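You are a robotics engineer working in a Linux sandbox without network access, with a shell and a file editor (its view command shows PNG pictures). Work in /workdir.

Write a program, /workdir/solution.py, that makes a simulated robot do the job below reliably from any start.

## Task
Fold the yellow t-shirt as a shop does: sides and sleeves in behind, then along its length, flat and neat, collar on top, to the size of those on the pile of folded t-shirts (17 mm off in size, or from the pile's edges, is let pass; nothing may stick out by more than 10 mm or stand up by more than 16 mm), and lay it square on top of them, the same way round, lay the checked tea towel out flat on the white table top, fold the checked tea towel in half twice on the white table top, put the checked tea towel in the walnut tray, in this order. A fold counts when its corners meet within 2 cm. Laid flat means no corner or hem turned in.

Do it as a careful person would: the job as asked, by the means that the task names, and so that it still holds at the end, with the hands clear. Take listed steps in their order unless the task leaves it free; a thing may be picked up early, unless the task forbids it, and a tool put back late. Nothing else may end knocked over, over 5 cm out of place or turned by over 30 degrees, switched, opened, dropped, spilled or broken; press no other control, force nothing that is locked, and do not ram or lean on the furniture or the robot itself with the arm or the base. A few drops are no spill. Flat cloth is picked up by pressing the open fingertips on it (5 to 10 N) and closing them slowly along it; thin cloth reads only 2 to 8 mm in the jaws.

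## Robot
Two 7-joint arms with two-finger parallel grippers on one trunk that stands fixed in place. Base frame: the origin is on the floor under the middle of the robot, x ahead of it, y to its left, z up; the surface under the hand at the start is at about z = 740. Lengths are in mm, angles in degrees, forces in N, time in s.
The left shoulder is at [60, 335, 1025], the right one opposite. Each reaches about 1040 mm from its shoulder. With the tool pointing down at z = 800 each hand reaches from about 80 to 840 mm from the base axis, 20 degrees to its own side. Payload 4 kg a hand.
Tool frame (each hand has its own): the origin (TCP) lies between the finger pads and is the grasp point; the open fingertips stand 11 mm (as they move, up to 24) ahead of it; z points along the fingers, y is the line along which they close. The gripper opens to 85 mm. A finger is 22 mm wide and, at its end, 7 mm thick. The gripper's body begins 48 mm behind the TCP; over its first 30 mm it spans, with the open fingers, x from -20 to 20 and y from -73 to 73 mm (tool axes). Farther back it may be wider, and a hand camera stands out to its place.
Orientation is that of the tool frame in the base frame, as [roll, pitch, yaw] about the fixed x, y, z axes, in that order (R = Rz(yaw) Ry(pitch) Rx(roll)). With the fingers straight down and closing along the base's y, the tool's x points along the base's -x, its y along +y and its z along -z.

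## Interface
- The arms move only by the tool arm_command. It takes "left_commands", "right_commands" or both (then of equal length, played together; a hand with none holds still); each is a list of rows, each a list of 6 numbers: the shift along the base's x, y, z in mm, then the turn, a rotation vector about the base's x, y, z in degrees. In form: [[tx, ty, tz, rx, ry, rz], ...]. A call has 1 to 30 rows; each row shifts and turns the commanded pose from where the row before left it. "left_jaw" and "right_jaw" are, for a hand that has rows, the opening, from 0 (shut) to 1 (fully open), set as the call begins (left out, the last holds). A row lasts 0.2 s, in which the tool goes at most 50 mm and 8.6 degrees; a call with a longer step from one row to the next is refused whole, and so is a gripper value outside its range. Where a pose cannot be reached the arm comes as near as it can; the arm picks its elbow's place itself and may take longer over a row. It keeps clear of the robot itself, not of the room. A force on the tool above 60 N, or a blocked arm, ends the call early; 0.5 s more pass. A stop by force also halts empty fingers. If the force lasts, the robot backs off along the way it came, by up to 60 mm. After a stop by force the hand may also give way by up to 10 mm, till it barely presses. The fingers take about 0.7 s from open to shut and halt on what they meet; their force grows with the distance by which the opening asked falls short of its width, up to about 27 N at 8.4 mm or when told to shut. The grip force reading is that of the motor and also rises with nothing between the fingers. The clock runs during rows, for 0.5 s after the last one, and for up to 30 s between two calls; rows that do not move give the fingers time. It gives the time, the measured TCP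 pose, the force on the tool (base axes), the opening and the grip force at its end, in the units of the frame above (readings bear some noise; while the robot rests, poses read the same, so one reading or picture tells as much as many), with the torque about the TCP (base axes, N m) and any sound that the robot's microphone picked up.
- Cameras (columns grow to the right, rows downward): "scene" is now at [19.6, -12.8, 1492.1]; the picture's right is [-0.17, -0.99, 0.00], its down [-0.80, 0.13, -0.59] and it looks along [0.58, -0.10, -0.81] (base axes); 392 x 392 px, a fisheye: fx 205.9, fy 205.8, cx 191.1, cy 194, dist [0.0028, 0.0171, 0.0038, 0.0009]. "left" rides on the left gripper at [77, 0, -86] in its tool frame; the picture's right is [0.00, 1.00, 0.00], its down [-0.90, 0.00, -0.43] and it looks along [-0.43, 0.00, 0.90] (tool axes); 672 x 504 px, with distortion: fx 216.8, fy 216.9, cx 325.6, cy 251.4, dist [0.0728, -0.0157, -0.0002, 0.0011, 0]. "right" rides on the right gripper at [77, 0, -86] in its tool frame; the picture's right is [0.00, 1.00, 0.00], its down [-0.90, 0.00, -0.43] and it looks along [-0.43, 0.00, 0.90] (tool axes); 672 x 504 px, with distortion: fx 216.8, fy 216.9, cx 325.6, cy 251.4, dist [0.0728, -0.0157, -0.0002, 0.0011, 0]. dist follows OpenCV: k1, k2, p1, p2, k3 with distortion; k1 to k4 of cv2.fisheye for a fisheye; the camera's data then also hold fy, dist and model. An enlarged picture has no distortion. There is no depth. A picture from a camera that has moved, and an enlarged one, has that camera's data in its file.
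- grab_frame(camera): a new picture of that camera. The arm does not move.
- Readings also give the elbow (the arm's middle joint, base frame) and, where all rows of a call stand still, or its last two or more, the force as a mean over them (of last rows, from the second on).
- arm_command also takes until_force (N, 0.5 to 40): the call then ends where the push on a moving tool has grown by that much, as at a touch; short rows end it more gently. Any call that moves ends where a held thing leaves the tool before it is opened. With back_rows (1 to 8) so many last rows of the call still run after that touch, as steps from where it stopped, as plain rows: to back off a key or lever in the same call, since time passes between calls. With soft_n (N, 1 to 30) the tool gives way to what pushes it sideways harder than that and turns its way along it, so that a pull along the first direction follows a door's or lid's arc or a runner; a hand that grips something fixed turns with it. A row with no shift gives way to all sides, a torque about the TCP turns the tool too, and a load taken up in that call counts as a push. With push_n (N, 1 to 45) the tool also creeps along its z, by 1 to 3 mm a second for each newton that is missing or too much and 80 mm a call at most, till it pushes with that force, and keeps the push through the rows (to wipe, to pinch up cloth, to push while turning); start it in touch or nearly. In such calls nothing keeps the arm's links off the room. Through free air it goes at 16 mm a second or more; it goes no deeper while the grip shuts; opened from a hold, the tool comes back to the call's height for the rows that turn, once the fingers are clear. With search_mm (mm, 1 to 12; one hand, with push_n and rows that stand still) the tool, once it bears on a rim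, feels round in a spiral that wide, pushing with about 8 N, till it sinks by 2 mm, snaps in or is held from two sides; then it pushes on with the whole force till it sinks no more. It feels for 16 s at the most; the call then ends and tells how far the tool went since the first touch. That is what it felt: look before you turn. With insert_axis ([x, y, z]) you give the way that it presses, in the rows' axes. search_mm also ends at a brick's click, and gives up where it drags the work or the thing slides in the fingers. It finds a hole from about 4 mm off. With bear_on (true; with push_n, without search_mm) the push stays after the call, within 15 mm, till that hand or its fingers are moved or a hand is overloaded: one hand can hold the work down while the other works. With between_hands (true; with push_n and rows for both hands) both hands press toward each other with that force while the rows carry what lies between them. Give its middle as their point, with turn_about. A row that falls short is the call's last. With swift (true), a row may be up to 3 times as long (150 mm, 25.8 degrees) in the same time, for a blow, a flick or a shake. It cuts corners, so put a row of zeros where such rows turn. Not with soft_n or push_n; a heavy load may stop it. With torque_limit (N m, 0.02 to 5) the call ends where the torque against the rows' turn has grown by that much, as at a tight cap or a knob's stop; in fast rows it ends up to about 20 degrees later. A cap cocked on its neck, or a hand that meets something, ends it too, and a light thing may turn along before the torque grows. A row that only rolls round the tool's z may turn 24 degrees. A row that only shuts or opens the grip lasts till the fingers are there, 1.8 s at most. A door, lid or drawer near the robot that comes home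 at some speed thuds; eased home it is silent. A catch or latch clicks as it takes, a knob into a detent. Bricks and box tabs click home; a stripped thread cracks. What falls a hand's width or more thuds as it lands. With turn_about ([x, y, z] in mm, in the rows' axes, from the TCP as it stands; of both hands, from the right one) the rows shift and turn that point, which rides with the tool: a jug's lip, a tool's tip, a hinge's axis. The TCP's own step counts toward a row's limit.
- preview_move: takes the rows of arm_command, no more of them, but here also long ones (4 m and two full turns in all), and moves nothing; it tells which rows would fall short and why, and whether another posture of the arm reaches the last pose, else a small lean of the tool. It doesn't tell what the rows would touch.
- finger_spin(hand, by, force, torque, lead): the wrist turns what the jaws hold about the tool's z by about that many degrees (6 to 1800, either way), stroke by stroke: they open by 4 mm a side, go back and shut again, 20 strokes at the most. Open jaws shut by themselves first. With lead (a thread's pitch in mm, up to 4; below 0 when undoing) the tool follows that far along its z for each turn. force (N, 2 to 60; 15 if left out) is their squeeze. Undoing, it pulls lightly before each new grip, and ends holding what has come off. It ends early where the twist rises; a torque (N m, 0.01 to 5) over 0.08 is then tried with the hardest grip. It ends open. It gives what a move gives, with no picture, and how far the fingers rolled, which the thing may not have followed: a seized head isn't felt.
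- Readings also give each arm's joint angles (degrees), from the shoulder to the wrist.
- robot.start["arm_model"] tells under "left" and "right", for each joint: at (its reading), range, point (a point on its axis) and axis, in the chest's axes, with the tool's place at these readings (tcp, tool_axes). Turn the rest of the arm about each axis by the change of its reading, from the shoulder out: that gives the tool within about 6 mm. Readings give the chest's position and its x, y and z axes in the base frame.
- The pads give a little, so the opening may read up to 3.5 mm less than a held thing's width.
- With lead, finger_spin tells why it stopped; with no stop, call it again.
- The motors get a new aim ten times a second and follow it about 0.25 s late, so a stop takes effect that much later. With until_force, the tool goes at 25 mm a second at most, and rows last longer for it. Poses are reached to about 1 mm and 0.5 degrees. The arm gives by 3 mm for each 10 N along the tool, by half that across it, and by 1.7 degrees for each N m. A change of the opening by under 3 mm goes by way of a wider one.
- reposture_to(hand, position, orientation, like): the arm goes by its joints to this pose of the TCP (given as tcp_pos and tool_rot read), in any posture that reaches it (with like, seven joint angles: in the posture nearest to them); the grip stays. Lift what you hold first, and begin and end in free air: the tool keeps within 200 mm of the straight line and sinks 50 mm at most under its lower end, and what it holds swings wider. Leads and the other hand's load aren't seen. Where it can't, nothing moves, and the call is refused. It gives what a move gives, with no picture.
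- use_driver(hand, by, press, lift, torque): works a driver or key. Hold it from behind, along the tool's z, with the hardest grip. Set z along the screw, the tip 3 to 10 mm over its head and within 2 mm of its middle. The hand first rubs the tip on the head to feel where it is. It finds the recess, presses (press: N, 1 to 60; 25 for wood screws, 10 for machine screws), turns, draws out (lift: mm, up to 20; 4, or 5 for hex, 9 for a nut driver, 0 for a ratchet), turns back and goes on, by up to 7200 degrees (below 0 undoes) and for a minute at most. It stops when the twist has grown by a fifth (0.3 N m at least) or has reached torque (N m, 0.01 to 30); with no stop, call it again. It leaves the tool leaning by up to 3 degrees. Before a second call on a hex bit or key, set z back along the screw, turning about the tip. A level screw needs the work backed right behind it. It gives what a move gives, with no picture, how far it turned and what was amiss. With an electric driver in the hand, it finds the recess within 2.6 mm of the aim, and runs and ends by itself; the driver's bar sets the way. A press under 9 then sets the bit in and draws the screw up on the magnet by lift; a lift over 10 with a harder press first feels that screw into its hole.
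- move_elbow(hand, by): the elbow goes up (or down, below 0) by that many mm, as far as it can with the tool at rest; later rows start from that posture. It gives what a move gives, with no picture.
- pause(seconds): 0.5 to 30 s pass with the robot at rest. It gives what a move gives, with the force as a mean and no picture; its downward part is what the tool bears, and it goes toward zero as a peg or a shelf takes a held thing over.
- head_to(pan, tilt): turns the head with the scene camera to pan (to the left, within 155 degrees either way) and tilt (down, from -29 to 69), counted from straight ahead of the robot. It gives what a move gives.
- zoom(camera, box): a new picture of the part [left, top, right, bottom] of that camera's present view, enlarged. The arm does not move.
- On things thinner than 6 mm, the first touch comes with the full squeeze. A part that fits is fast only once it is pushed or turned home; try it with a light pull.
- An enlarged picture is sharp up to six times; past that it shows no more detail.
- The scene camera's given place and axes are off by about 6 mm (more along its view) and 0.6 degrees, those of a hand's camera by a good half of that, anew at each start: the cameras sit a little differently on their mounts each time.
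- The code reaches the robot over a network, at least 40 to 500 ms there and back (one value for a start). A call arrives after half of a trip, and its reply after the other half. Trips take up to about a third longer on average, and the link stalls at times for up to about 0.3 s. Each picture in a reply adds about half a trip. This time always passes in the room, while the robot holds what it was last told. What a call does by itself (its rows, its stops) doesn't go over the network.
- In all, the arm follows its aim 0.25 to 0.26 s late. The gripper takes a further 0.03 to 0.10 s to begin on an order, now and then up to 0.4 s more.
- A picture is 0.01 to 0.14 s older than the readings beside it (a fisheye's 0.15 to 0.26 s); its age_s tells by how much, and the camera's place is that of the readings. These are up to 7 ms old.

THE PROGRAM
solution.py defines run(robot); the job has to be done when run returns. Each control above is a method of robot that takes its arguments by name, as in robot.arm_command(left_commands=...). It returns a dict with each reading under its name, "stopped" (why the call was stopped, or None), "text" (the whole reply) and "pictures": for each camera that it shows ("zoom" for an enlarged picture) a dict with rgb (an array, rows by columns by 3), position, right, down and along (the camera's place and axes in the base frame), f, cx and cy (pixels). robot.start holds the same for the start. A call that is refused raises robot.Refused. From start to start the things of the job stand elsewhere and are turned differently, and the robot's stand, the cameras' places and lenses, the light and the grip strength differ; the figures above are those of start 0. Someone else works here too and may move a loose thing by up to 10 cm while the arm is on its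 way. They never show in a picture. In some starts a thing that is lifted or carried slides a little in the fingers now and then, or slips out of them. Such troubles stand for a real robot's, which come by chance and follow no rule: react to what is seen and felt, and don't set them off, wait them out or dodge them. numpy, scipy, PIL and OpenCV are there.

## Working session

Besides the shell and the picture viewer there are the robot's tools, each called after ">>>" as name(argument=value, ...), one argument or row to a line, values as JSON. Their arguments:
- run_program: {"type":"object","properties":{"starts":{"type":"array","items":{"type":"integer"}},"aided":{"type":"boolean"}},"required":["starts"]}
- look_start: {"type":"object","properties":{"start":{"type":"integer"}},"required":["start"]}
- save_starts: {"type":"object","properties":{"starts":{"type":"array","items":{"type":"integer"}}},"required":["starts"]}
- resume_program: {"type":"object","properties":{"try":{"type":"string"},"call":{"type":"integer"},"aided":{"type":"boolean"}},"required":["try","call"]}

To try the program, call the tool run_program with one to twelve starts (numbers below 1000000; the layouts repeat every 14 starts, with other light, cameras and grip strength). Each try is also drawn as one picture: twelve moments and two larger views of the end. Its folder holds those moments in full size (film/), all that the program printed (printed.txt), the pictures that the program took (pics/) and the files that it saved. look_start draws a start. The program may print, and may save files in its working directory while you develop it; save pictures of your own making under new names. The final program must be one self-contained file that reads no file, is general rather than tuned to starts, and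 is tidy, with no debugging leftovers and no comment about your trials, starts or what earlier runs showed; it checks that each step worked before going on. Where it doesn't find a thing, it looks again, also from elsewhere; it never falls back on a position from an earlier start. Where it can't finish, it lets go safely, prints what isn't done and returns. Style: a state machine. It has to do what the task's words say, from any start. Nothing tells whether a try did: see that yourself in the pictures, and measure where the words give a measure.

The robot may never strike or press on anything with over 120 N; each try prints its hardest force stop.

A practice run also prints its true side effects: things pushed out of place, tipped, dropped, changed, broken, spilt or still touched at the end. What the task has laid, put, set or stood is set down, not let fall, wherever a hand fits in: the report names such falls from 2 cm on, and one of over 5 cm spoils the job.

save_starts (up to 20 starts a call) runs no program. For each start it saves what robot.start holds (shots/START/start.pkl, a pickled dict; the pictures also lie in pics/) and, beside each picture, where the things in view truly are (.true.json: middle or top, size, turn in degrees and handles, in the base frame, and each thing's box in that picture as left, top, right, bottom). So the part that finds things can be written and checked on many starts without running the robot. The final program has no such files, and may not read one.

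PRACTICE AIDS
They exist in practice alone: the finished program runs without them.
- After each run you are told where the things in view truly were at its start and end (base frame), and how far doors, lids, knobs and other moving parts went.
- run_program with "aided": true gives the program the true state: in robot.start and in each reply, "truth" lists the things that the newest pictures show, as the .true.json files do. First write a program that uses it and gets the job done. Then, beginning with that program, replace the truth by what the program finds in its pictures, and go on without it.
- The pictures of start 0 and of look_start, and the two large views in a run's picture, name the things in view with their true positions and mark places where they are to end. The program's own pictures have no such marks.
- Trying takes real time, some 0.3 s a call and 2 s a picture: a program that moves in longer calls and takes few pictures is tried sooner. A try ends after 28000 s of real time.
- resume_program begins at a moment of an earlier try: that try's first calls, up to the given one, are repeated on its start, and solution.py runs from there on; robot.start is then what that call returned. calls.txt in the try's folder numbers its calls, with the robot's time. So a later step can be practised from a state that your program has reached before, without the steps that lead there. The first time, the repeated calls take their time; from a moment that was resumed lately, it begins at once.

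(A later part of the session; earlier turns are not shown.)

>>> run_program(
  starts=[154,158,160,164,156,161,165,167,170,175,179,181],
  aided=true,
)

```text
start 154: the program ran to its end; ended at 494 s after 290 calls; force stops 0; side effects: none; picture: runs/021_start154/film.png
truly, at the start (base frame, mm): yellow t-shirt middle [770.0, 341.0, 773.0], its own corners (two of the hem, then the upper outer ends) [[714.0, 265.0, 742.0], [701.0, 442.0, 745.0], [769.0, 410.0, 741.0], [772.0, 320.0, 741.0]], the middle of its top edge [790.0, 406.0, 742.0], 18% lying open; checked tea towel middle [520.0, 357.0, 759.0], its own corners [[471.0, 359.0, 741.0], [431.0, 288.0, 762.0], [631.0, 351.0, 744.0], [615.0, 474.0, 741.0]], 22% lying open; white table top top [699.0, -40.0, 740.0], turned 90.0 degrees; linen tray top [647.0, -79.0, 746.0], turned 111.0 degrees; long brass spacer middle [569.0, 658.0, 773.0], turned -90.0 degrees; nylon collar middle [424.0, 635.0, 745.0], turned -90.0 degrees; domed nut middle [359.0, 645.0, 751.0], turned -90.0 degrees; long brass spacer middle [569.0, 708.0, 773.0], turned -90.0 degrees; iron bridge middle [489.0, 710.0, 748.0], turned -90.0 degrees; grind wheel middle [424.0, 710.0, 746.0], turned -90.0 degrees; pin block middle [569.0, 710.0, 752.0], turned -90.0 degrees; burr spindle middle [569.0, 760.0, 820.0], turned -90.0 degrees; thumb nut middle [359.0, 710.0, 746.0], turned -90.0 degrees
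truly, at the end (base frame, mm): yellow t-shirt middle [619.0, -463.0, 792.0], its own corners (two of the hem, then the upper outer ends) [[536.0, -401.0, 790.0], [615.0, -373.0, 788.0], [558.0, -445.0, 794.0], [632.0, -413.0, 788.0]], the middle of its top edge [557.0, -366.0, 785.0], 31% lying open; checked tea towel middle [521.0, 31.0, 742.0], its own corners [[418.0, 178.0, 747.0], [419.0, -117.0, 743.0], [418.0, -117.0, 741.0], [420.0, 180.0, 741.0]], 49% lying open; white table top top [699.0, -40.0, 740.0], turned 90.0 degrees; linen tray top [882.0, -384.0, 746.0], turned 96.0 degrees; folded green t-shirt middle [615.0, -441.0, 750.0], turned 22.0 degrees; folded blue t-shirt middle [610.0, -453.0, 771.0], turned 27.0 degrees; walnut tray middle [882.0, -384.0, 755.0], turned 96.0 degrees
<run_path>.Stop: time check_fold

start 158: the program ran to its end; ended at 582 s after 305 calls; force stops 0; side effects: none; picture: runs/021_start158/film.png
truly, at the start (base frame, mm): yellow t-shirt middle [786.0, 136.0, 773.0], its own corners (two of the hem, then the upper outer ends) [[733.0, 57.0, 742.0], [713.0, 233.0, 745.0], [782.0, 204.0, 741.0], [788.0, 114.0, 741.0]], the middle of its top edge [804.0, 200.0, 742.0], 18% lying open; checked tea towel middle [478.0, 133.0, 760.0], its own corners [[434.0, 178.0, 741.0], [358.0, 124.0, 756.0], [552.0, 70.0, 741.0], [599.0, 195.0, 741.0]], 21% lying open; white table top top [699.0, -190.0, 740.0], turned 90.0 degrees; linen tray top [726.0, -250.0, 746.0], turned -151.0 degrees; long brass spacer middle [569.0, 508.0, 773.0], turned -90.0 degrees; nylon collar middle [424.0, 485.0, 745.0], turned -90.0 degrees; domed nut middle [359.0, 495.0, 751.0], turned -90.0 degrees; long brass spacer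 middle [569.0, 558.0, 773.0], turned -90.0 degrees; iron bridge middle [489.0, 560.0, 748.0], turned -90.0 degrees; grind wheel middle [424.0, 560.0, 746.0], turned -90.0 degrees; pin block middle [569.0, 560.0, 752.0], turned -90.0 degrees; burr spindle middle [569.0, 610.0, 820.0], turned -90.0 degrees; thumb nut middle [359.0, 560.0, 746.0], turned -90.0 degrees
truly, at the end (base frame, mm): yellow t-shirt middle [551.0, -596.0, 792.0], its own corners (two of the hem, then the upper outer ends) [[479.0, -525.0, 790.0], [580.0, -515.0, 787.0], [514.0, -542.0, 798.0], [582.0, -553.0, 790.0]], the middle of its top edge [512.0, -486.0, 783.0], 30% lying open; checked tea towel middle [638.0, -23.0, 742.0], its own corners [[493.0, -239.0, 741.0], [785.0, -235.0, 741.0], [789.0, 179.0, 745.0], [502.0, 196.0, 741.0]], 97% lying open; white table top top [699.0, -190.0, 740.0], turned 90.0 degrees; linen tray top [822.0, -395.0, 746.0], turned 178.0 degrees; walnut tray middle [822.0, -395.0, 755.0], turned 178.0 degrees; long brass spacer middle [569.0, 508.0, 773.0], turned -90.0 degrees; folded blue t-shirt middle [544.0, -581.0, 771.0], turned 14.0 degrees; folded green t-shirt middle [543.0, -572.0, 750.0], turned 13.0 degrees; long brass spacer middle [569.0, 558.0, 773.0], turned -90.0 degrees
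<run_path>.Stop: time spread_towel

start 160: the program ran to its end; ended at 468 s after 270 calls; force stops 1, the hardest at 60 N; side effects: none; picture: runs/021_start160/film.png
truly, at the start (base frame, mm): yellow t-shirt middle [794.0, 323.0, 773.0], its own corners (two of the hem, then the upper outer ends) [[741.0, 244.0, 742.0], [721.0, 420.0, 745.0], [790.0, 391.0, 741.0], [796.0, 301.0, 741.0]], the middle of its top edge [812.0, 387.0, 742.0], 18% lying open; checked tea towel middle [484.0, 241.0, 759.0], its own corners [[447.0, 248.0, 741.0], [401.0, 181.0, 762.0], [587.0, 233.0, 741.0], [574.0, 331.0, 741.0]], 20% lying open; white table top top [699.0, -90.0, 740.0], turned 90.0 degrees; linen tray top [738.0, -184.0, 746.0], turned 23.0 degrees
truly, at the end (base frame, mm): yellow t-shirt middle [525.0, -543.0, 792.0], its own corners (two of the hem, then the upper outer ends) [[497.0, -451.0, 790.0], [574.0, -469.0, 789.0], [491.0, -497.0, 794.0], [581.0, -515.0, 791.0]], the middle of its top edge [537.0, -426.0, 783.0], 30% lying open; checked tea towel middle [553.0, 109.0, 755.0], its own corners [[531.0, -29.0, 741.0], [608.0, -6.0, 741.0], [534.0, 239.0, 743.0], [535.0, 233.0, 741.0]], 29% lying open; white table top top [699.0, -90.0, 740.0], turned 90.0 degrees; linen tray top [824.0, -357.0, 746.0], turned 8.0 degrees; folded blue t-shirt middle [525.0, -526.0, 771.0], turned -12.0 degrees; long brass spacer middle [569.0, 608.0, 773.0], turned -90.0 degrees; folded green t-shirt middle [538.0, -523.0, 750.0], turned -12.0 degrees; nylon collar middle [424.0, 585.0, 745.0], turned -90.0 degrees; long brass spacer middle [569.0, 658.0, 773.0], turned -90.0 degrees; pin block middle [569.0, 660.0, 752.0], turned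 -90.0 degrees; iron bridge middle [489.0, 660.0, 748.0], turned -90.0 degrees; domed nut middle [359.0, 595.0, 751.0], turned -90.0 degrees; burr spindle middle [569.0, 710.0, 820.0], turned -90.0 degrees; grind wheel middle [424.0, 660.0, 746.0], turned -90.0 degrees; thumb nut middle [359.0, 660.0, 746.0], turned -90.0 degrees; coil spring middle [424.0, 730.0, 748.0], turned -90.0 degrees
lift_towel: stopped in row 6 (left hand): the force on the tool passed its limit at 60 N (the readings are from after the stop); the commanded pose is now the measured one
lift_towel: the left hand is empty
lift_towel: the left hand is empty
<run_path>.Stop: time spread_towel

start 164: the program ran to its end; ended at 376 s after 210 calls; force stops 0; side effects: none; picture: runs/021_start164/film.png
truly, at the start (base frame, mm): yellow t-shirt middle [787.0, 183.0, 773.0], its own corners (two of the hem, then the upper outer ends) [[732.0, 106.0, 742.0], [716.0, 282.0, 745.0], [784.0, 252.0, 741.0], [789.0, 162.0, 741.0]], the middle of its top edge [806.0, 248.0, 742.0], 19% lying open; checked tea towel middle [515.0, 209.0, 759.0], its own corners [[477.0, 230.0, 741.0], [399.0, 187.0, 755.0], [622.0, 153.0, 741.0], [654.0, 277.0, 741.0]], 23% lying open; white table top top [699.0, -190.0, 740.0], turned 90.0 degrees; linen tray top [558.0, -193.0, 746.0], turned 8.0 degrees; walnut tray middle [558.0, -193.0, 755.0], turned 8.0 degrees
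truly, at the end (base frame, mm): yellow t-shirt middle [583.0, -566.0, 792.0], its own corners (two of the hem, then the upper outer ends) [[509.0, -495.0, 791.0], [586.0, -476.0, 790.0], [522.0, -546.0, 795.0], [609.0, -515.0, 791.0]], the middle of its top edge [541.0, -459.0, 783.0], 30% lying open; checked tea towel middle [868.0, 298.0, 757.0], its own corners [[778.0, 319.0, 741.0], [704.0, 334.0, 765.0], [959.0, 190.0, 741.0], [993.0, 360.0, 741.0]], 27% lying open; white table top top [699.0, -190.0, 740.0], turned 90.0 degrees; linen tray top [821.0, -397.0, 746.0], turned 7.0 degrees; folded green t-shirt middle [565.0, -540.0, 750.0], turned 17.0 degrees; folded blue t-shirt middle [565.0, -550.0, 771.0], turned 21.0 degrees; domed nut middle [359.0, 495.0, 751.0], turned -90.0 degrees; thumb nut middle [359.0, 560.0, 746.0], turned -90.0 degrees; nylon collar middle [424.0, 485.0, 745.0], turned -90.0 degrees; grind wheel middle [424.0, 560.0, 746.0], turned -90.0 degrees; thumb nut middle [359.0, 620.0, 746.0], turned -90.0 degrees; iron bridge middle [489.0, 560.0, 748.0], turned -90.0 degrees; coil spring middle [424.0, 630.0, 748.0], turned -90.0 degrees; burr spindle middle [569.0, 610.0, 820.0], turned -90.0 degrees; long brass spacer middle [569.0, 508.0, 773.0], turned -90.0 degrees; long brass spacer middle [569.0, 558.0, 773.0], turned -90.0 degrees
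<run_path>.Stop: time return_pile

start 156: the program ran to its end; ended at 452 s after 229 calls; force stops 0; side effects: none; picture: runs/021_start156/film.png
truly, at the start (base frame, mm): yellow t-shirt middle [799.0, 521.0, 773.0], its own corners (two of the hem, then the upper outer ends) [[773.0, 430.0, 742.0], [699.0, 591.0, 745.0], [774.0, 585.0, 741.0], [808.0, 502.0, 741.0]], the middle of its top edge [796.0, 588.0, 742.0], 18% lying open; checked tea towel middle [511.0, 478.0, 761.0], its own corners [[471.0, 524.0, 741.0], [406.0, 459.0, 750.0], [619.0, 474.0, 741.0], [613.0, 565.0, 741.0]], 20% lying open; white table top top [699.0, 110.0, 740.0], turned 90.0 degrees; linen tray top [693.0, 42.0, 746.0], turned -161.0 degrees; nylon collar middle [424.0, 785.0, 745.0], turned -90.0 degrees; long brass spacer middle [569.0, 808.0, 773.0], turned -90.0 degrees; domed nut middle [359.0, 795.0, 751.0], turned -90.0 degrees; long brass spacer middle [569.0, 858.0, 773.0], turned -90.0 degrees; iron bridge middle [489.0, 860.0, 748.0], turned -90.0 degrees; walnut tray middle [693.0, 42.0, 755.0], turned -161.0 degrees; grind wheel middle [424.0, 860.0, 746.0], turned -90.0 degrees
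truly, at the end (base frame, mm): yellow t-shirt middle [799.0, 521.0, 773.0], its own corners (two of the hem, then the upper outer ends) [[773.0, 430.0, 742.0], [699.0, 591.0, 745.0], [774.0, 585.0, 741.0], [808.0, 502.0, 741.0]], the middle of its top edge [796.0, 588.0, 742.0], 18% lying open; checked tea towel middle [589.0, 127.0, 750.0], its own corners [[661.0, 233.0, 749.0], [662.0, 226.0, 749.0], [663.0, 225.0, 747.0], [654.0, 234.0, 753.0]], 27% lying open; white table top top [699.0, 110.0, 740.0], turned 90.0 degrees; linen tray top [598.0, 123.0, 746.0], turned -90.0 degrees; walnut tray middle [598.0, 123.0, 755.0], turned -90.0 degrees; folded blue t-shirt middle [585.0, -280.0, 771.0], turned 14.0 degrees; folded green t-shirt middle [583.0, -266.0, 750.0], turned 11.0 degrees
<run_path>.Stop: end

start 161: the program ran to its end; ended at 850 s after 402 calls; force stops 0; side effects: none; picture: runs/021_start161/film.png
truly, at the start (base frame, mm): yellow t-shirt middle [778.0, 440.0, 773.0], its own corners (two of the hem, then the upper outer ends) [[727.0, 360.0, 742.0], [703.0, 535.0, 745.0], [773.0, 508.0, 741.0], [782.0, 418.0, 741.0]], the middle of its top edge [795.0, 505.0, 742.0], 19% lying open; checked tea towel middle [536.0, 350.0, 763.0], its own corners [[489.0, 358.0, 741.0], [454.0, 304.0, 774.0], [639.0, 329.0, 741.0], [611.0, 456.0, 743.0]], 20% lying open; white table top top [699.0, 10.0, 740.0], turned 90.0 degrees; linen tray top [788.0, -357.0, 746.0], turned 76.0 degrees; long brass spacer middle [569.0, 708.0, 773.0], turned -90.0 degrees; nylon collar middle [424.0, 685.0, 745.0], turned -90.0 degrees; long brass spacer middle [569.0, 758.0, 773.0], turned -90.0 degrees; domed nut middle [359.0,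 695.0, 751.0], turned -90.0 degrees; iron bridge middle [489.0, 760.0, 748.0], turned -90.0 degrees; burr spindle middle [569.0, 810.0, 820.0], turned -90.0 degrees; pin block middle [569.0, 760.0, 752.0], turned -90.0 degrees; grind wheel middle [424.0, 760.0, 746.0], turned -90.0 degrees; thumb nut middle [359.0, 760.0, 746.0], turned -90.0 degrees; coil spring middle [424.0, 830.0, 748.0], turned -90.0 degrees; folded blue t-shirt middle [511.0, -268.0, 771.0], turned -2.0 degrees; thumb nut middle [359.0, 820.0, 746.0], turned -90.0 degrees
truly, at the end (base frame, mm): yellow t-shirt middle [779.0, 440.0, 773.0], its own corners (two of the hem, then the upper outer ends) [[724.0, 362.0, 742.0], [703.0, 535.0, 745.0], [773.0, 508.0, 741.0], [782.0, 418.0, 741.0]], the middle of its top edge [795.0, 505.0, 742.0], 19% lying open; checked tea towel middle [397.0, 117.0, 743.0], its own corners [[467.0, 223.0, 748.0], [458.0, 226.0, 742.0], [460.0, 225.0, 741.0], [464.0, 218.0, 749.0]], 26% lying open; white table top top [699.0, 10.0, 740.0], turned 90.0 degrees; linen tray top [788.0, -357.0, 746.0], turned 76.0 degrees; domed nut middle [359.0, 695.0, 751.0], turned -90.0 degrees; nylon collar middle [424.0, 685.0, 745.0], turned -90.0 degrees; folded blue t-shirt middle [504.0, -313.0, 771.0], turned -6.0 degrees; long brass spacer middle [569.0, 708.0, 773.0], turned -90.0 degrees; thumb nut middle [359.0, 760.0, 746.0], turned -90.0 degrees; grind wheel middle [424.0, 760.0, 746.0], turned -90.0 degrees; folded green t-shirt middle [514.0, -293.0, 750.0], turned -7.0 degrees; iron bridge middle [489.0, 760.0, 748.0], turned -90.0 degrees; long brass spacer middle [569.0, 758.0, 773.0], turned -90.0 degrees; thumb nut middle [359.0, 820.0, 746.0], turned -90.0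 degrees; burr spindle middle [569.0, 810.0, 820.0], turned -90.0 degrees; pin block middle [569.0, 760.0, 752.0], turned -90.0 degrees
lift_towel: stopped in row 1 (right hand): the held thing left the tool; the commanded pose is now the measured one
lift_towel: stopped in row 1 (right hand): the held thing left the tool; the commanded pose is now the measured one
<run_path>.Stop: time edge_towel

start 165: the program ran to its end; ended at 833 s after 370 calls; force stops 0; side effects: none; picture: runs/021_start165/film.png
truly, at the start (base frame, mm): yellow t-shirt middle [773.0, 509.0, 773.0], its own corners (two of the hem, then the upper outer ends) [[725.0, 428.0, 742.0], [695.0, 602.0, 745.0], [765.0, 577.0, 741.0], [777.0, 488.0, 741.0]], the middle of its top edge [787.0, 575.0, 742.0], 18% lying open; checked tea towel middle [486.0, 433.0, 760.0], its own corners [[441.0, 463.0, 741.0], [382.0, 403.0, 765.0], [561.0, 391.0, 741.0], [590.0, 528.0, 741.0]], 23% lying open; white table top top [699.0, 110.0, 740.0], turned 90.0 degrees; linen tray top [739.0, -219.0, 746.0], turned 90.0 degrees; folded blue t-shirt middle [475.0, -215.0, 771.0], turned 2.0 degrees; folded green t-shirt middle [481.0, -204.0, 750.0], turned 0.0 degrees
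truly, at the end (base frame, mm): yellow t-shirt middle [776.0, 511.0, 771.0], its own corners (two of the hem, then the upper outer ends) [[719.0, 428.0, 741.0], [695.0, 603.0, 745.0], [765.0, 577.0, 741.0], [777.0, 488.0, 741.0]], the middle of its top edge [787.0, 575.0, 743.0], 19% lying open; checked tea towel middle [584.0, 157.0, 742.0], its own corners [[729.0, -56.0, 741.0], [438.0, -51.0, 742.0], [435.0, 375.0, 742.0], [694.0, 344.0, 741.0]], 96% lying open; white table top top [699.0, 110.0, 740.0], turned 90.0 degrees; linen tray top [735.0, -256.0, 746.0], turned 87.0 degrees; walnut tray middle [735.0, -256.0, 755.0], turned 87.0 degrees; folded green t-shirt middle [478.0, -249.0, 750.0], turned -9.0 degrees; folded blue t-shirt middle [464.0, -258.0, 771.0], turned -6.0 degrees
lift_towel: the right hand is empty
<run_path>.Stop: time spread_towel

start 167: the program ran to its end; ended at 807 s after 436 calls; force stops 0; side effects: none; picture: runs/021_start167/film.png
truly, at the start (base frame, mm): yellow t-shirt middle [793.0, 504.0, 773.0], its own corners (two of the hem, then the upper outer ends) [[744.0, 423.0, 742.0], [715.0, 597.0, 745.0], [786.0, 572.0, 741.0], [797.0, 483.0, 741.0]], the middle of its top edge [808.0, 570.0, 742.0], 18% lying open; checked tea towel middle [517.0, 422.0, 762.0], its own corners [[471.0, 445.0, 741.0], [419.0, 394.0, 769.0], [626.0, 414.0, 741.0], [596.0, 528.0, 742.0]], 20% lying open; white table top top [699.0, 110.0, 740.0], turned 90.0 degrees; linen tray top [640.0, 115.0, 746.0], turned -35.0 degrees; nylon collar middle [424.0, 785.0, 745.0], turned -90.0 degrees; domed nut middle [359.0, 795.0, 751.0], turned -90.0 degrees; long brass spacer middle [569.0, 808.0, 773.0], turned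 -90.0 degrees; thumb nut middle [359.0, 860.0, 746.0], turned -90.0 degrees; grind wheel middle [424.0, 860.0, 746.0], turned -90.0 degrees; iron bridge middle [489.0, 860.0, 748.0], turned -90.0 degrees; long brass spacer middle [569.0, 858.0, 773.0], turned -90.0 degrees; walnut tray middle [640.0, 115.0, 755.0], turned -35.0 degrees; burr spindle middle [569.0, 910.0, 820.0], turned -90.0 degrees; pin block middle [569.0, 860.0, 752.0], turned -90.0 degrees
truly, at the end (base frame, mm): yellow t-shirt middle [793.0, 504.0, 773.0], its own corners (two of the hem, then the upper outer ends) [[744.0, 423.0, 742.0], [715.0, 597.0, 745.0], [786.0, 572.0, 741.0], [797.0, 483.0, 741.0]], the middle of its top edge [808.0, 570.0, 742.0], 18% lying open; checked tea towel middle [567.0, 86.0, 743.0], its own corners [[770.0, -66.0, 741.0], [786.0, 223.0, 741.0], [372.0, 226.0, 741.0], [357.0, -51.0, 746.0]], 95% lying open; white table top top [699.0, 110.0, 740.0], turned 90.0 degrees; linen tray top [861.0, -278.0, 746.0], turned -180.0 degrees; folded blue t-shirt middle [573.0, -304.0, 771.0], turned 3.0 degrees; folded green t-shirt middle [579.0, -291.0, 750.0], turned 1.0 degrees
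<run_path>.Stop: time spread_towel

start 170: the program ran to its end; ended at 881 s after 482 calls; force stops 0; side effects: child tee is still touched; picture: runs/021_start170/film.png
truly, at the start (base frame, mm): yellow t-shirt middle [799.0, 521.0, 773.0], its own corners (two of the hem, then the upper outer ends) [[773.0, 430.0, 742.0], [699.0, 591.0, 745.0], [774.0, 585.0, 741.0], [808.0, 502.0, 741.0]], the middle of its top edge [796.0, 588.0, 742.0], 18% lying open; checked tea towel middle [511.0, 478.0, 761.0], its own corners [[471.0, 524.0, 741.0], [406.0, 459.0, 750.0], [619.0, 474.0, 741.0], [613.0, 565.0, 741.0]], 20% lying open; white table top top [699.0, 110.0, 740.0], turned 90.0 degrees; linen tray top [693.0, 42.0, 746.0], turned -161.0 degrees
truly, at the end (base frame, mm): yellow t-shirt middle [578.0, -179.0, 777.0], its own corners (two of the hem, then the upper outer ends) [[541.0, -219.0, 742.0], [488.0, -147.0, 752.0], [550.0, -147.0, 741.0], [588.0, -192.0, 741.0]], the middle of its top edge [565.0, -148.0, 741.0], 14% lying open; checked tea towel middle [393.0, 133.0, 742.0], its own corners [[450.0, 245.0, 742.0], [468.0, 231.0, 746.0], [457.0, 228.0, 757.0], [466.0, 230.0, 741.0]], 25% lying open; white table top top [699.0, 110.0, 740.0], turned 90.0 degrees; linen tray top [521.0, 546.0, 746.0], turned 180.0 degrees; folded green t-shirt middle [584.0, -329.0, 750.0], turned 15.0 degrees; folded blue t-shirt middle [584.0, -345.0, 771.0], turned 17.0 degrees
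fetch_tray: no way to move the tray
fetch_tray: no way to move the tray
fetch_tray: no way to move the tray
fetch_tray: no way to move the tray
fetch_tray: no way to move the tray
fetch_tray: no way to move the tray
fetch_tray: no way to move the tray
fetch_tray: no way to move the tray
fetch_tray: no way to move the tray
fetch_tray: no way to move the tray
fetch_tray: no way to move the tray
fetch_tray: no way to move the tray
fetch_tray: no way to move the tray
fetch_tray: no way to move the tray
fetch_tray: no way to move the tray
fetch_tray: no way to move the tray
fetch_tray: no way to move the tray
fetch_tray: no way to move the tray
Giving up in fetch_tray.
<run_path>.Stop: time return_pile

start 175: the program ran to its end; ended at 784 s after 378 calls; force stops 0; side effects: none; picture: runs/021_start175/film.png
truly, at the start (base frame, mm): yellow t-shirt middle [778.0, 440.0, 773.0], its own corners (two of the hem, then the upper outer ends) [[727.0, 360.0, 742.0], [703.0, 535.0, 745.0], [773.0, 508.0, 741.0], [782.0, 419.0, 741.0]], the middle of its top edge [795.0, 505.0, 742.0], 19% lying open; checked tea towel middle [536.0, 351.0, 763.0], its own corners [[489.0, 358.0, 741.0], [454.0, 304.0, 774.0], [639.0, 329.0, 741.0], [611.0, 456.0, 743.0]], 20% lying open; white table top top [699.0, 10.0, 740.0], turned 90.0 degrees; linen tray top [788.0, -356.0, 746.0], turned 76.0 degrees; folded blue t-shirt middle [511.0, -268.0, 771.0], turned -2.0 degrees
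truly, at the end (base frame, mm): yellow t-shirt middle [779.0, 442.0, 772.0], its own corners (two of the hem, then the upper outer ends) [[724.0, 362.0, 742.0], [704.0, 537.0, 744.0], [773.0, 508.0, 741.0], [782.0, 419.0, 741.0]], the middle of its top edge [795.0, 505.0, 742.0], 19% lying open; checked tea towel middle [665.0, 116.0, 743.0], its own corners [[522.0, -46.0, 746.0], [788.0, -65.0, 741.0], [811.0, 317.0, 745.0], [523.0, 321.0, 741.0]], 88% lying open; white table top top [699.0, 10.0, 740.0], turned 90.0 degrees; linen tray top [788.0, -356.0, 746.0], turned 76.0 degrees; walnut tray middle [788.0, -356.0, 755.0], turned 76.0 degrees; folded green t-shirt middle [522.0, -258.0, 750.0], turned -5.0 degrees; folded blue t-shirt middle [511.0, -268.0, 771.0], turned -2.0 degrees
lift_towel: stopped in row 1 (right hand): the held thing left the tool; the commanded pose is now the measured one
lift_towel: the left hand is empty
<run_path>.Stop: time spread_towel

start 179: the program ran to its end; ended at 606 s after 309 calls; force stops 0; side effects: none; picture: runs/021_start179/film.png
truly, at the start (base frame, mm): yellow t-shirt middle [773.0, 509.0, 773.0], its own corners (two of the hem, then the upper outer ends) [[725.0, 428.0, 742.0], [695.0, 602.0, 745.0], [765.0, 577.0, 741.0], [777.0, 488.0, 741.0]], the middle of its top edge [787.0, 575.0, 742.0], 18% lying open; checked tea towel middle [486.0, 433.0, 760.0], its own corners [[441.0, 463.0, 741.0], [382.0, 403.0, 765.0], [561.0, 391.0, 741.0], [590.0, 528.0, 741.0]], 23% lying open; white table top top [699.0, 110.0, 740.0], turned 90.0 degrees; linen tray top [739.0, -219.0, 746.0], turned 90.0 degrees; long brass spacer middle [569.0, 808.0, 773.0], turned -90.0 degrees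; nylon collar middle [424.0, 785.0, 745.0], turned -90.0 degrees; folded blue t-shirt middle [475.0, -215.0, 771.0], turned 2.0 degrees; domed nut middle [359.0, 795.0, 751.0], turned -90.0 degrees; folded green t-shirt middle [481.0, -204.0, 750.0], turned 0.0 degrees; long brass spacer middle [569.0, 858.0, 773.0], turned -90.0 degrees; iron bridge middle [489.0, 860.0, 748.0], turned -90.0 degrees; grind wheel middle [424.0, 860.0, 746.0], turned -90.0 degrees; pin block middle [569.0, 860.0, 752.0], turned -90.0 degrees; burr spindle middle [569.0, 910.0, 820.0], turned -90.0 degrees; thumb nut middle [359.0, 860.0, 746.0], turned -90.0 degrees
truly, at the end (base frame, mm): yellow t-shirt middle [779.0, 522.0, 771.0], its own corners (two of the hem, then the upper outer ends) [[717.0, 468.0, 742.0], [719.0, 629.0, 742.0], [769.0, 579.0, 741.0], [777.0, 488.0, 741.0]], the middle of its top edge [790.0, 575.0, 743.0], 19% lying open; checked tea towel middle [587.0, 185.0, 750.0], its own corners [[664.0, 279.0, 748.0], [662.0, 290.0, 754.0], [657.0, 292.0, 755.0], [661.0, 281.0, 747.0]], 26% lying open; white table top top [699.0, 110.0, 740.0], turned 90.0 degrees; linen tray top [596.0, 181.0, 746.0], turned 90.0 degrees; walnut tray middle [596.0, 181.0, 755.0], turned 90.0 degrees; folded blue t-shirt middle [475.0, -215.0, 771.0], turned 2.0 degrees; folded green t-shirt middle [481.0, -204.0, 750.0], turned 0.0 degrees
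<run_path>.Stop: end

start 181: the program ran to its end; ended at 452 s after 259 calls; force stops 0; side effects: none; picture: runs/021_start181/film.png
truly, at the start (base frame, mm): yellow t-shirt middle [793.0, 504.0, 773.0], its own corners (two of the hem, then the upper outer ends) [[744.0, 423.0, 742.0], [715.0, 597.0, 745.0], [786.0, 572.0, 741.0], [797.0, 483.0, 741.0]], the middle of its top edge [808.0, 570.0, 742.0], 18% lying open; checked tea towel middle [517.0, 422.0, 762.0], its own corners [[471.0, 445.0, 741.0], [419.0, 394.0, 769.0], [626.0, 414.0, 741.0], [596.0, 528.0, 742.0]], 20% lying open; white table top top [699.0, 110.0, 740.0], turned 90.0 degrees; linen tray top [640.0, 115.0, 746.0], turned -35.0 degrees; long brass spacer middle [569.0, 808.0, 773.0], turned -90.0 degrees; nylon collar middle [424.0, 785.0, 745.0], turned -90.0 degrees; domed nut middle [359.0, 795.0, 751.0], turned -90.0 degrees; long brass spacer middle [569.0, 858.0, 773.0], turned -90.0 degrees; iron bridge middle [489.0, 860.0, 748.0], turned -90.0 degrees; walnut tray middle [640.0, 115.0, 755.0], turned -35.0 degrees; grind wheel middle [424.0, 860.0, 746.0], turned -90.0 degrees; pin block middle [569.0, 860.0, 752.0], turned -90.0 degrees
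truly, at the end (base frame, mm): yellow t-shirt middle [793.0, 504.0, 773.0], its own corners (two of the hem, then the upper outer ends) [[744.0, 423.0, 742.0], [715.0, 597.0, 745.0], [786.0, 572.0, 741.0], [797.0, 483.0, 741.0]], the middle of its top edge [808.0, 570.0, 742.0], 18% lying open; checked tea towel middle [588.0, 90.0, 749.0], its own corners [[656.0, 195.0, 748.0], [656.0, 192.0, 754.0], [658.0, 194.0, 752.0], [661.0, 190.0, 749.0]], 25% lying open; white table top top [699.0, 110.0, 740.0], turned 90.0 degrees; linen tray top [598.0, 86.0, 746.0], turned -90.0 degrees; walnut tray middle [598.0, 86.0, 755.0], turned -90.0 degrees; folded blue t-shirt middle [573.0, -301.0, 771.0], turned 3.0 degrees; folded green t-shirt middle [579.0, -289.0, 750.0], turned 0.0 degrees
lift_towel: the right hand is empty
<run_path>.Stop: end
```

```bash
cd /workdir && python3 dev/r.py runs/021_start* 2>&1 | cut -c1-260
```

```text
start154 p14:39 LF385 p15:69 LT238 p16:94(22) LT238 p17:98(2) S0 S2 p18:94(-25) SQ p19:99(-3) HALVE@280/2823
start156 p1:20 trail p2:35 LF490 p3:50 LT350 p4:95(10) S0 S2 p5:95(21) SQ p6:98(4) HALVE@112/951 
    check_f p8 0.49 top 20 [0,-1,6] [-3,-7,4] x [417,420] z [9,5,1,3] ex[3,4] beyond -8 921 
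    check_f p9 0.5 top 12 [-1,2,6] [-7,3,4] x [370,371] z [9,5,1,3] ex[2,-2] beyond -42 11 
    edge_to p10 0.5 top 9 [-1,1,7] [-7,3,5] x [330,331] z [8,6,1,1] beyond -1 0 
    check_f p12 0.26 top 20 rel [[-2,7,3],[0,-2,2],[4,-4,1],[-2,-1,6]] MAX 12 ex[8,7] beyond -159 -5 
    edge_to p13 0.26 top 14 rel [[-2,7,3],[0,-2,2],[4,-4,1],[-2,0,6]] MAX 13 beyond -4 40 
    edge_to p14 0.26 top 14 rel [[-1,7,3],[0,-2,2],[4,-4,1],[-2,0,5]] MAX 12 beyond -4 34 
    edge_to p15 0.26 top 14 rel [[-1,7,3],[0,-2,2],[4,-4,1],[-2,0,5]] MAX 12 beyond -4 34 
    edge_to p16 0.26 top 14 rel [[-1,6,3],[0,-2,2],[4,-4,1],[-3,0,5]] MAX 12 beyond -3 29 
    edge_to p17 0.26 top 13 rel [[-1,7,3],[0,-2,2],[4,-4,1],[-3,0,5]] MAX 12 beyond -2 21 
    edge_to p18 0.26 top 13 rel [[0,7,3],[0,-2,2],[4,-5,1],[-4,1,5]] MAX 13 beyond 1 -1 
    check_f p19 0.26 top 13 rel [[0,7,3],[0,-2,2],[4,-5,1],[-4,1,5]] MAX 13 ex[7,6] beyond 0 -2 in tray? -10 [6,2] 
    check_t p22 0.27 top 20 rel [[1,4,9],[2,-4,9],[3,-4,7],[-6,4,13]] MAX 14
start158 p14:30 LT LT LF374 p15:85 LT238 p16:97(36) S0 S2 p17:97(53) S0 S1 S3 p18:99(46) LT LT385
start160 p14:38 LF !stopped in row 6 (left h p15:26 LF !the left hand is empty p16:26 LF !the left hand is empty p17:26 trail
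start161 p1:20 trail p2:41 LF519 p3:56 LT !slip p4:34 LF444 p5:64 LT !slip p6:65 LT190 p7:83 LT358 p8:97(21) S0 S2 p9:95(19) S0 S1 S3 p10:92(51) LT240 p11:93(14) LT LT384 p12:91(23) LT237 p13:87(-18) LT239 p14:93(-5) S0 S2 p15:93(-8) S0 S1 S2 p16:96(20) LT LT3
    check_f p21 0.5 top 10 [-4,-1,5] [1,-3,2] x [419,420] z [6,3,1,1] ex[2,1] beyond -4 912 
    check_f p22 0.5 top 10 [-1,4,5] [-3,-1,2] x [371,372] z [6,3,1,1] ex[3,-2] beyond -43 2 
    edge_to p23 0.5 top 10 [-1,3,5] [-3,-2,2] x [329,330] z [3,3,1,-2] beyond -1 3 
    check_f p25 0.25 top 22 rel [[5,0,8],[-5,4,2],[-2,2,1],[3,-6,10]] MAX 15 ex[4,5] beyond -157 -25 
    edge_to p26 0.26 top 12 rel [[5,0,8],[-4,3,2],[-2,2,1],[2,-5,9]] MAX 12
start164
start165 p1:23 trail p2:43 LF415 p3:52 LT148 p4:74 LT398 p5:99(5) S0 S2 p6:99(-7) HALVE@114/1057 
    check_f p8 0.5 top 18 [4,2,1] [1,3,3] x [418,422] z [2,11,8,1] ex[-4,1] FAULT towel's fold 
    clear_t p9 0.5 top 18 [4,2,1] [1,3,3] x [418,422] z [2,11,8,1] p10:50 LT210 p11:44 LT !the right hand is empty p12:25 trail p13:42 LF523 p14:55 LT160 p15:74 LT366 p16:96(3) S0 S2 p17:95(9) S0 S2 S3 p18:80 LT224 p19:97(20) S0 S2 p20:97(50) S1 p21:98(44) LT 
start167 p1:20 trail p2:32 LT360 p3:50 LT230 p4:99(6) S0 S2 p5:97(-12) SQ p6:97(-4) HALVE@112/883 
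    check_f p8 0.51 top 27 [17,8,0] [-3,11,0] x [418,421] z [1,4,4,1] ex[10,5] beyond -9 889 
    check_f p9 0.51 top 32 [8,-16,1] [12,5,0] x [370,382] z [2,4,4,1] ex[20,-4] FAULT towel's fold 
    clear_t p10 0.51 top 32 [8,-16,1] [12,5,0] x [370,382] z [2,4,4,1] p11:51 LT207 p12:48 LF361 p13:93(-11) LT208 p14:93(-13) LT LT400 p15:98(2) S0 S2 p16:97(15) HALVE@229/1769 
    check_f p18 0.51 top 10 [-2,-8,-5] [-1,-5,-1] x [416,417] z [2,1,2,7] ex[8,4] beyond -3 913 
    check_f p19 0.51 top 9 [-8,2,-5] [-6,1,-1] x [363,371] z [2,1,2,7] ex[10,-2] beyond -40 1 
    edge_to p20 0.5 top 7 [-4,2,-11] [-5,1,-1] x [327,331] z [-12,1,2,-1] beyond 0 3 
    check_f p22 0.26 top 21 rel [[1,3,5],[-2,-3,1],[3,-4,2],[-3,4,2]] MAX 10 ex[4,-1] beyond -163 -26 
    edge_to p23 0.26 top 18 rel [[0,3,5],[-2,-3,1],[4,-3,2],[-4,3,2]] MAX 10 beyond -6 50 
    edge_to p24 0.26 top 18 rel [[0,4,5],[-2,-4,1],[4,-4,2],[-3,4,2]] MAX 10 beyond -7 38 
    edge_to p25 0.27 top 14 rel [[-1,3,6],[-1,-3,1],[4,-4,2],[-2,3,2]] MAX 9 beyond 0 3 
    check_f p26 0.27 top 14 rel [[-1,3,6],[-1,-3,1],[4,-4,2],[-2,3,2]] MAX 9 ex[4,3] FAULT towel's fold 
    clear_t p27 0.27 top 14 rel [[-1,3,6],[-1,-3,1],[4,-4,2],[-2,3,2]] MAX 9 p28:27 LT129 p29:55 LT196 p30:92(67) LT365 p31:93(8) S0 S2 p32:96(11) HALVE@399/2769 
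    check_f p34 0.5 top 17 [5,-17,-4] [-5,-15,-2] x [417,422] z [5,1,3,9] ex[15,5] FAULT towel's fold 
    clear_t p35 0.5 top 17 [5,-17,-4] [-5,-15,-2] x [417,422] z [5,1,3,9] p36:50 LT222
start170 p1:20 trail p2:33 LF471 p3:57 LT224 p4:96(23) S0 S2 p5:96(6) S0 S2 p6:97(13) HALVE@130/1204 
    check_f p8 0.5 top 13 [0,-11,-11] [-4,-4,-2] x [416,420] z [2,1,3,13] ex[5,3] beyond -4 905 
    check_f p9 0.5 top 13 [-11,-1,-11] [-5,3,-3] x [368,379] z [2,1,4,13] ex[9,-2] beyond -41 8 
    edge_to p10 0.51 top 11 [-10,0,-13] [-4,3,-4] x [328,338] z [-2,1,5,11] beyond -1 3 
    check_f p12 0.26 top 22 rel [[0,3,6],[3,-3,1],[7,-6,2],[-10,7,1]] MAX 21 ex[9,2] beyond -161 -20 
    edge_to p13 0.26 top 11 rel [[-3,4,6],[4,-3,1],[9,-6,2],[-9,6,1]] MAX 22 beyond -3 23 
    edge_to p14 0.26 top 11 rel [[-4,4,6],[4,-4,1],[9,-6,2],[-9,6,1]] MAX 22 beyond 0 1 
    check_f p15 0.26 top 11 rel [[-4,4,6],[4,-4,1],[9,-6,2],[-9,6,1]] MAX 22 ex[8,4] FAULT towel's fold 
    clear_t p16 0.26 top 11 rel [[-4,4,6],[4,-4,1],[9,-6,2],[-9,6,1]] MAX 22 p17:26 LT124 p18:48 LT LT233 p19:91(-52) LT LT390 p20:98(23) S0 S2 p21:97(33) S0 S2 S3 p22:100(3) HALVE@312/2254 
    check_f p24 0.51 top 15 [-16,-14,0] [-2,-10,7] x [418,420] z [1,8,1,1] ex[12,3] beyond -11 892 
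    check_f p25 0.51 top 15 [-15,15,0] [-9,3,8] x [364,373] z [1,9,1,1] ex[13,-2] beyond -40 2 
    edge_to p26 0.51 top 15 [-15,15,0] [-12,4,2] x [327,339] z [1,-9,-11,1] beyond -2 3 
    check_f p28 0.26 top 25 rel [[-11,12,3],[7,-2,6],[-2,-8,18],[5,-3,1]] MAX 27 ex[6,7] beyond -169 16 
    edge_to p29 0.25 top 22 rel [[-10,12,2],[8,-2,6],[-3,-6,17],[6,-4,1]] MAX 24 beyond 0 0 !no way to move the tray !no way to move the tray !no way to move the tray !no way to move the tray !no way to move the tray !no way to move the tray !no way to move th
start175 p1:20 trail p2:50 LT374 p3:58 LT377 p4:100(3) S0 S2 p5:100(11) HALVE@96/1000 
    check_f p7 0.5 top 28 [-1,1,2] [8,13,1] x [421,422] z [3,3,2,1] ex[3,1] FAULT towel's fold 
    clear_t p8 0.5 top 28 [-1,1,2] [8,13,1] x [421,422] z [3,3,2,1] p9:50 LT208 p10:96(24) S0 S2 p11:85(26) LT !slip p12:87(27) LT361 p13:90(-22) LT254 p14:92(27) LT238 p15:93(-15) LT LT368 p16:90(-23) LT237 p17:94(8) LT !the left hand is empty p18:34 LF405 p1
start179 p1:23 trail p2:46 LT389 p3:58 LT284 p4:58 LF352 p5:58 LT194 p6:91(35) LT223 p7:99(20) LT LT381 p8:98(16) S0 S2 p9:97(-6) S2 p10:96(3) LT251 p11:99(-4) S0 S2 p12:98(0) HALVE@215/1721 
    check_f p14 0.51 top 8 [2,2,0] [-2,5,-1] x [417,417] z [3,4,5,3] ex[2,1] beyond -4 900 
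    check_f p15 0.5 top 8 [4,-4,0] [5,3,-1] x [359,364] z [3,4,5,3] ex[8,-1] beyond -40 33 
    edge_to p16 0.5 top 8 [3,-4,0] [5,3,1] x [326,331] z [3,-3,-4,3] beyond -1 4 
    check_f p18 0.26 top 22 rel [[2,-6,2],[-4,7,9],[2,3,8],[0,-3,1]] MAX 16 ex[10,1] beyond -163 -15 
    edge_to p19 0.26 top 12 rel [[4,-7,2],[-3,6,9],[-1,4,8],[1,-4,1]] MAX 16 beyond -3 39 
    edge_to p20 0.26 top 12 rel [[4,-7,2],[-3,6,9],[-1,4,9],[1,-4,1]] MAX 16 beyond -2 40 
    edge_to p21 0.26 top 12 rel [[4,-7,2],[-2,7,9],[-2,4,9],[0,-4,1]] MAX 17 beyond 0 7 
    check_f p22 0.26 top 12 rel [[4,-7,2],[-2,7,9],[-2,4,9],[0,-4,1]] MAX 17 ex[9,8] beyond 0 6 in tray? -3 [40,5] FAULT towel in the tray 
    check_t p25 0.26 top 23 rel [[3,-6,8],[1,4,14],[-4,6,15],[0,-4,7]] MAX 16
start181 p1:20 trail p2:29 LF320 p3:47 LT277 !the right hand is empty p4:38 LF492 p5:59 LT252 p6:92(-26) LT224 p7:98(5) S0 S2 p8:99(6) HALVE@175/1216 
    check_f p10 0.5 top 10 [-4,0,-1] [2,-2,-1] x [418,418] z [4,1,2,5] ex[1,5] beyond -6 904 
    check_f p11 0.5 top 11 [-1,5,-1] [-2,-3,-1] x [368,370] z [4,1,2,5] ex[8,-1] beyond -43 7 
    edge_to p12 0.5 top 10 [-1,5,-1] [-2,-2,-1] x [328,330] z [4,-4,-3,5] beyond 1 0 
    check_f p14 0.26 top 19 rel [[-2,2,1],[3,-4,7],[-1,4,5],[-1,-2,3]] MAX 9 ex[3,1] beyond -163 4 
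    edge_to p15 0.24 top 14 rel [[-1,1,1],[2,-3,7],[0,4,5],[0,-3,3]] MAX 8 beyond 2 0 
    check_f p16 0.24 top 14 rel [[-1,1,1],[2,-3,7],[0,4,5],[0,-3,3]] MAX 8 ex[3,3] beyond 2 2 in tray? -9 [3,-2] 
    check_t p19 0.25 top 20 rel [[-2,2,8],[-2,-1,14],[0,1,12],[3,-3,9]] MAX 7
```

```bash
cd /workdir && python3 dev/p.py runs/021_start15[48] runs/021_start16[04]; for s in 154 158 160 164; do grep -E "NOTE (packet|strip|first|pile)|FAULT" runs/021_start$s/log.txt | tr '\n' ';'; echo; grep STATE runs/021_start$s/log.txt | awk '{printf "%s:%s/%s ", substr($2,1,9), $6, $8}' | cut -c1-600; echo; done
```

```text
021_start154  strip [439,191] [187,179] 4 3 
   crease x[-82,99] y[-113,-107] sh x[-102,91] y[91,103] neck [-8,106] hem y[85,75] top 29 end top 29 vis [8,-6] [[-5,-1],[-4,-3]] 4 1 0
021_start158  strip [440,189] [179,175] 7 5 
   crease x[-85,88] y[-114,-116] sh x[-93,102] y[96,92] neck [-8,104] hem y[73,58] top 29 end top 29 vis [3,1] [[2,-2],[-16,7]] 3 4 0
021_start160  strip [434,189] [184,170] 4 3 
   crease x[-84,94] y[-117,-107] sh x[-95,89] y[95,105] neck [-9,106] hem y[72,71] top 30 end top 30 vis [6,-3] [[-7,6],[-6,-7]] 4 4 0
021_start164  strip [436,186] [178,178] 2 3 
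   crease x[-87,99] y[-111,-110] sh x[-89,105] y[89,91] neck [8,99] hem y[76,67] top 30 end top 30 vis [-1,0] [[-10,-8],[-4,6]] 2 2 0
NOTE first side [85, 78] 8 [440, 345] 110633;NOTE strip [497, 179] 90 [439, 191] [187, 179] 4 3;NOTE pile [1, 1] 4;NOTE packet [8, -6] [[-5, -1], [-4, -3]] 4 1 0;NOTE pile from home [-293, -91] -26;NOTE pile from home [4, 9] -2;
survey:1.2/4 park_tray:37.8/93 park_tray:52.3/129 spread_sh:55.7/141 lift_shir:55.7/145 spread_sh:68.4/363 lift_shir:72.4/383 spread_sh:100.5/878 lift_shir:104.2/895 spread_sh:144.3/1377 fold_firs:147.1/1385 fold_seco:185.7/1638 fetch_pil:207.7/1801 fold_onto:228.9/1836 check_shi:270.4/2123 return_pi:277.1/2133 return_pi:293.6/2211 spread_to:298.0/2222 lift_towe:298.0/2225 spread_to:339.5/2353 lift_towe:345.3/2364 spread_to:370.4/2448 lift_towe:373.6/2458 spread_to:418.5/2671 smooth_to:422.3/2681 spread_to:459.7/2788 square_to:459.7/2792 spread_to:468.8/2812 halve_tow:472.7/2823 check_fol:493.

NOTE first side [86, 75] 10 [438, 343] 107206;NOTE strip [485, 155] 90 [440, 189] [179, 175] 7 5;NOTE pile [-2, 0] 2;NOTE packet [3, 1] [[2, -2], [-16, 7]] 3 4 0;NOTE pile from home [-387, -38] -13;NOTE pile from home [8, 8] 7;
survey:1.2/4 park_tray:37.9/81 park_tray:52.4/109 spread_sh:55.8/120 lift_shir:70.8/217 spread_sh:88.2/441 lift_shir:91.5/455 spread_sh:124.0/1027 lift_shir:128.5/1038 spread_sh:161.0/1344 fold_firs:163.9/1353 fold_seco:221.8/1786 fetch_pil:249.9/1934 fold_onto:277.3/1972 check_shi:313.9/2134 return_pi:321.0/2144 return_pi:340.2/2253 spread_to:344.4/2267 lift_towe:344.4/2271 spread_to:388.6/2419 lift_towe:394.7/2429 spread_to:435.6/2638 smooth_to:438.5/2648 spread_to:479.6/2737 smooth_to:479.6/2744 spread_to:530.5/2882 lift_towe:533.6/2892 spread_to:581.4/3022 

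NOTE first side [93, 83] 5 [434, 344] 110532;NOTE strip [491, 172] 89 [434, 189] [184, 170] 4 3;NOTE pile [0, 2] 3;NOTE packet [6, -3] [[-7, 6], [-6, -7]] 4 4 0;NOTE pile from home [-355, -31] 14;NOTE pile from home [6, 1] 1;
survey:1.2/3 park_tray:35.9/91 park_tray:48.8/124 spread_sh:52.1/136 lift_shir:65.2/261 spread_sh:78.6/460 lift_shir:82.7/476 spread_sh:113.5/1011 lift_shir:117.2/1027 spread_sh:157.5/1543 fold_firs:160.3/1552 fold_seco:201.0/1827 fetch_pil:230.3/2012 fold_onto:256.7/2059 check_shi:299.1/2300 return_pi:306.1/2311 return_pi:325.6/2427 spread_to:329.0/2438 lift_towe:329.0/2440 spread_to:368.6/2584 lift_towe:369.8/2590 spread_to:417.6/2778 lift_towe:417.6/2782 spread_to:447.3/2856 lift_towe:447.3/2860 spread_to:468.2/2935 

NOTE first side [93, 90] 6 [438, 343] 113156;NOTE strip [476, 158] 89 [436, 186] [178, 178] 2 3;NOTE pile [2, -3] 3;NOTE packet [-1, 0] [[-10, -8], [-4, 6]] 2 2 0;NOTE pile from home [-369, -64] -20;
survey:1.4/5 park_tray:36.9/100 park_tray:50.8/136 spread_sh:54.0/149 lift_shir:71.6/283 spread_sh:88.0/507 lift_shir:91.4/521 spread_sh:121.5/1027 lift_shir:125.2/1044 spread_sh:164.7/1491 lift_shir:167.6/1501 spread_sh:198.8/1814 fold_firs:201.7/1826 fold_seco:250.7/2102 fetch_pil:291.7/2386 fold_onto:315.6/2428 check_shi:349.6/2793 return_pi:356.6/2805 return_pi:375.7/2913 
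```

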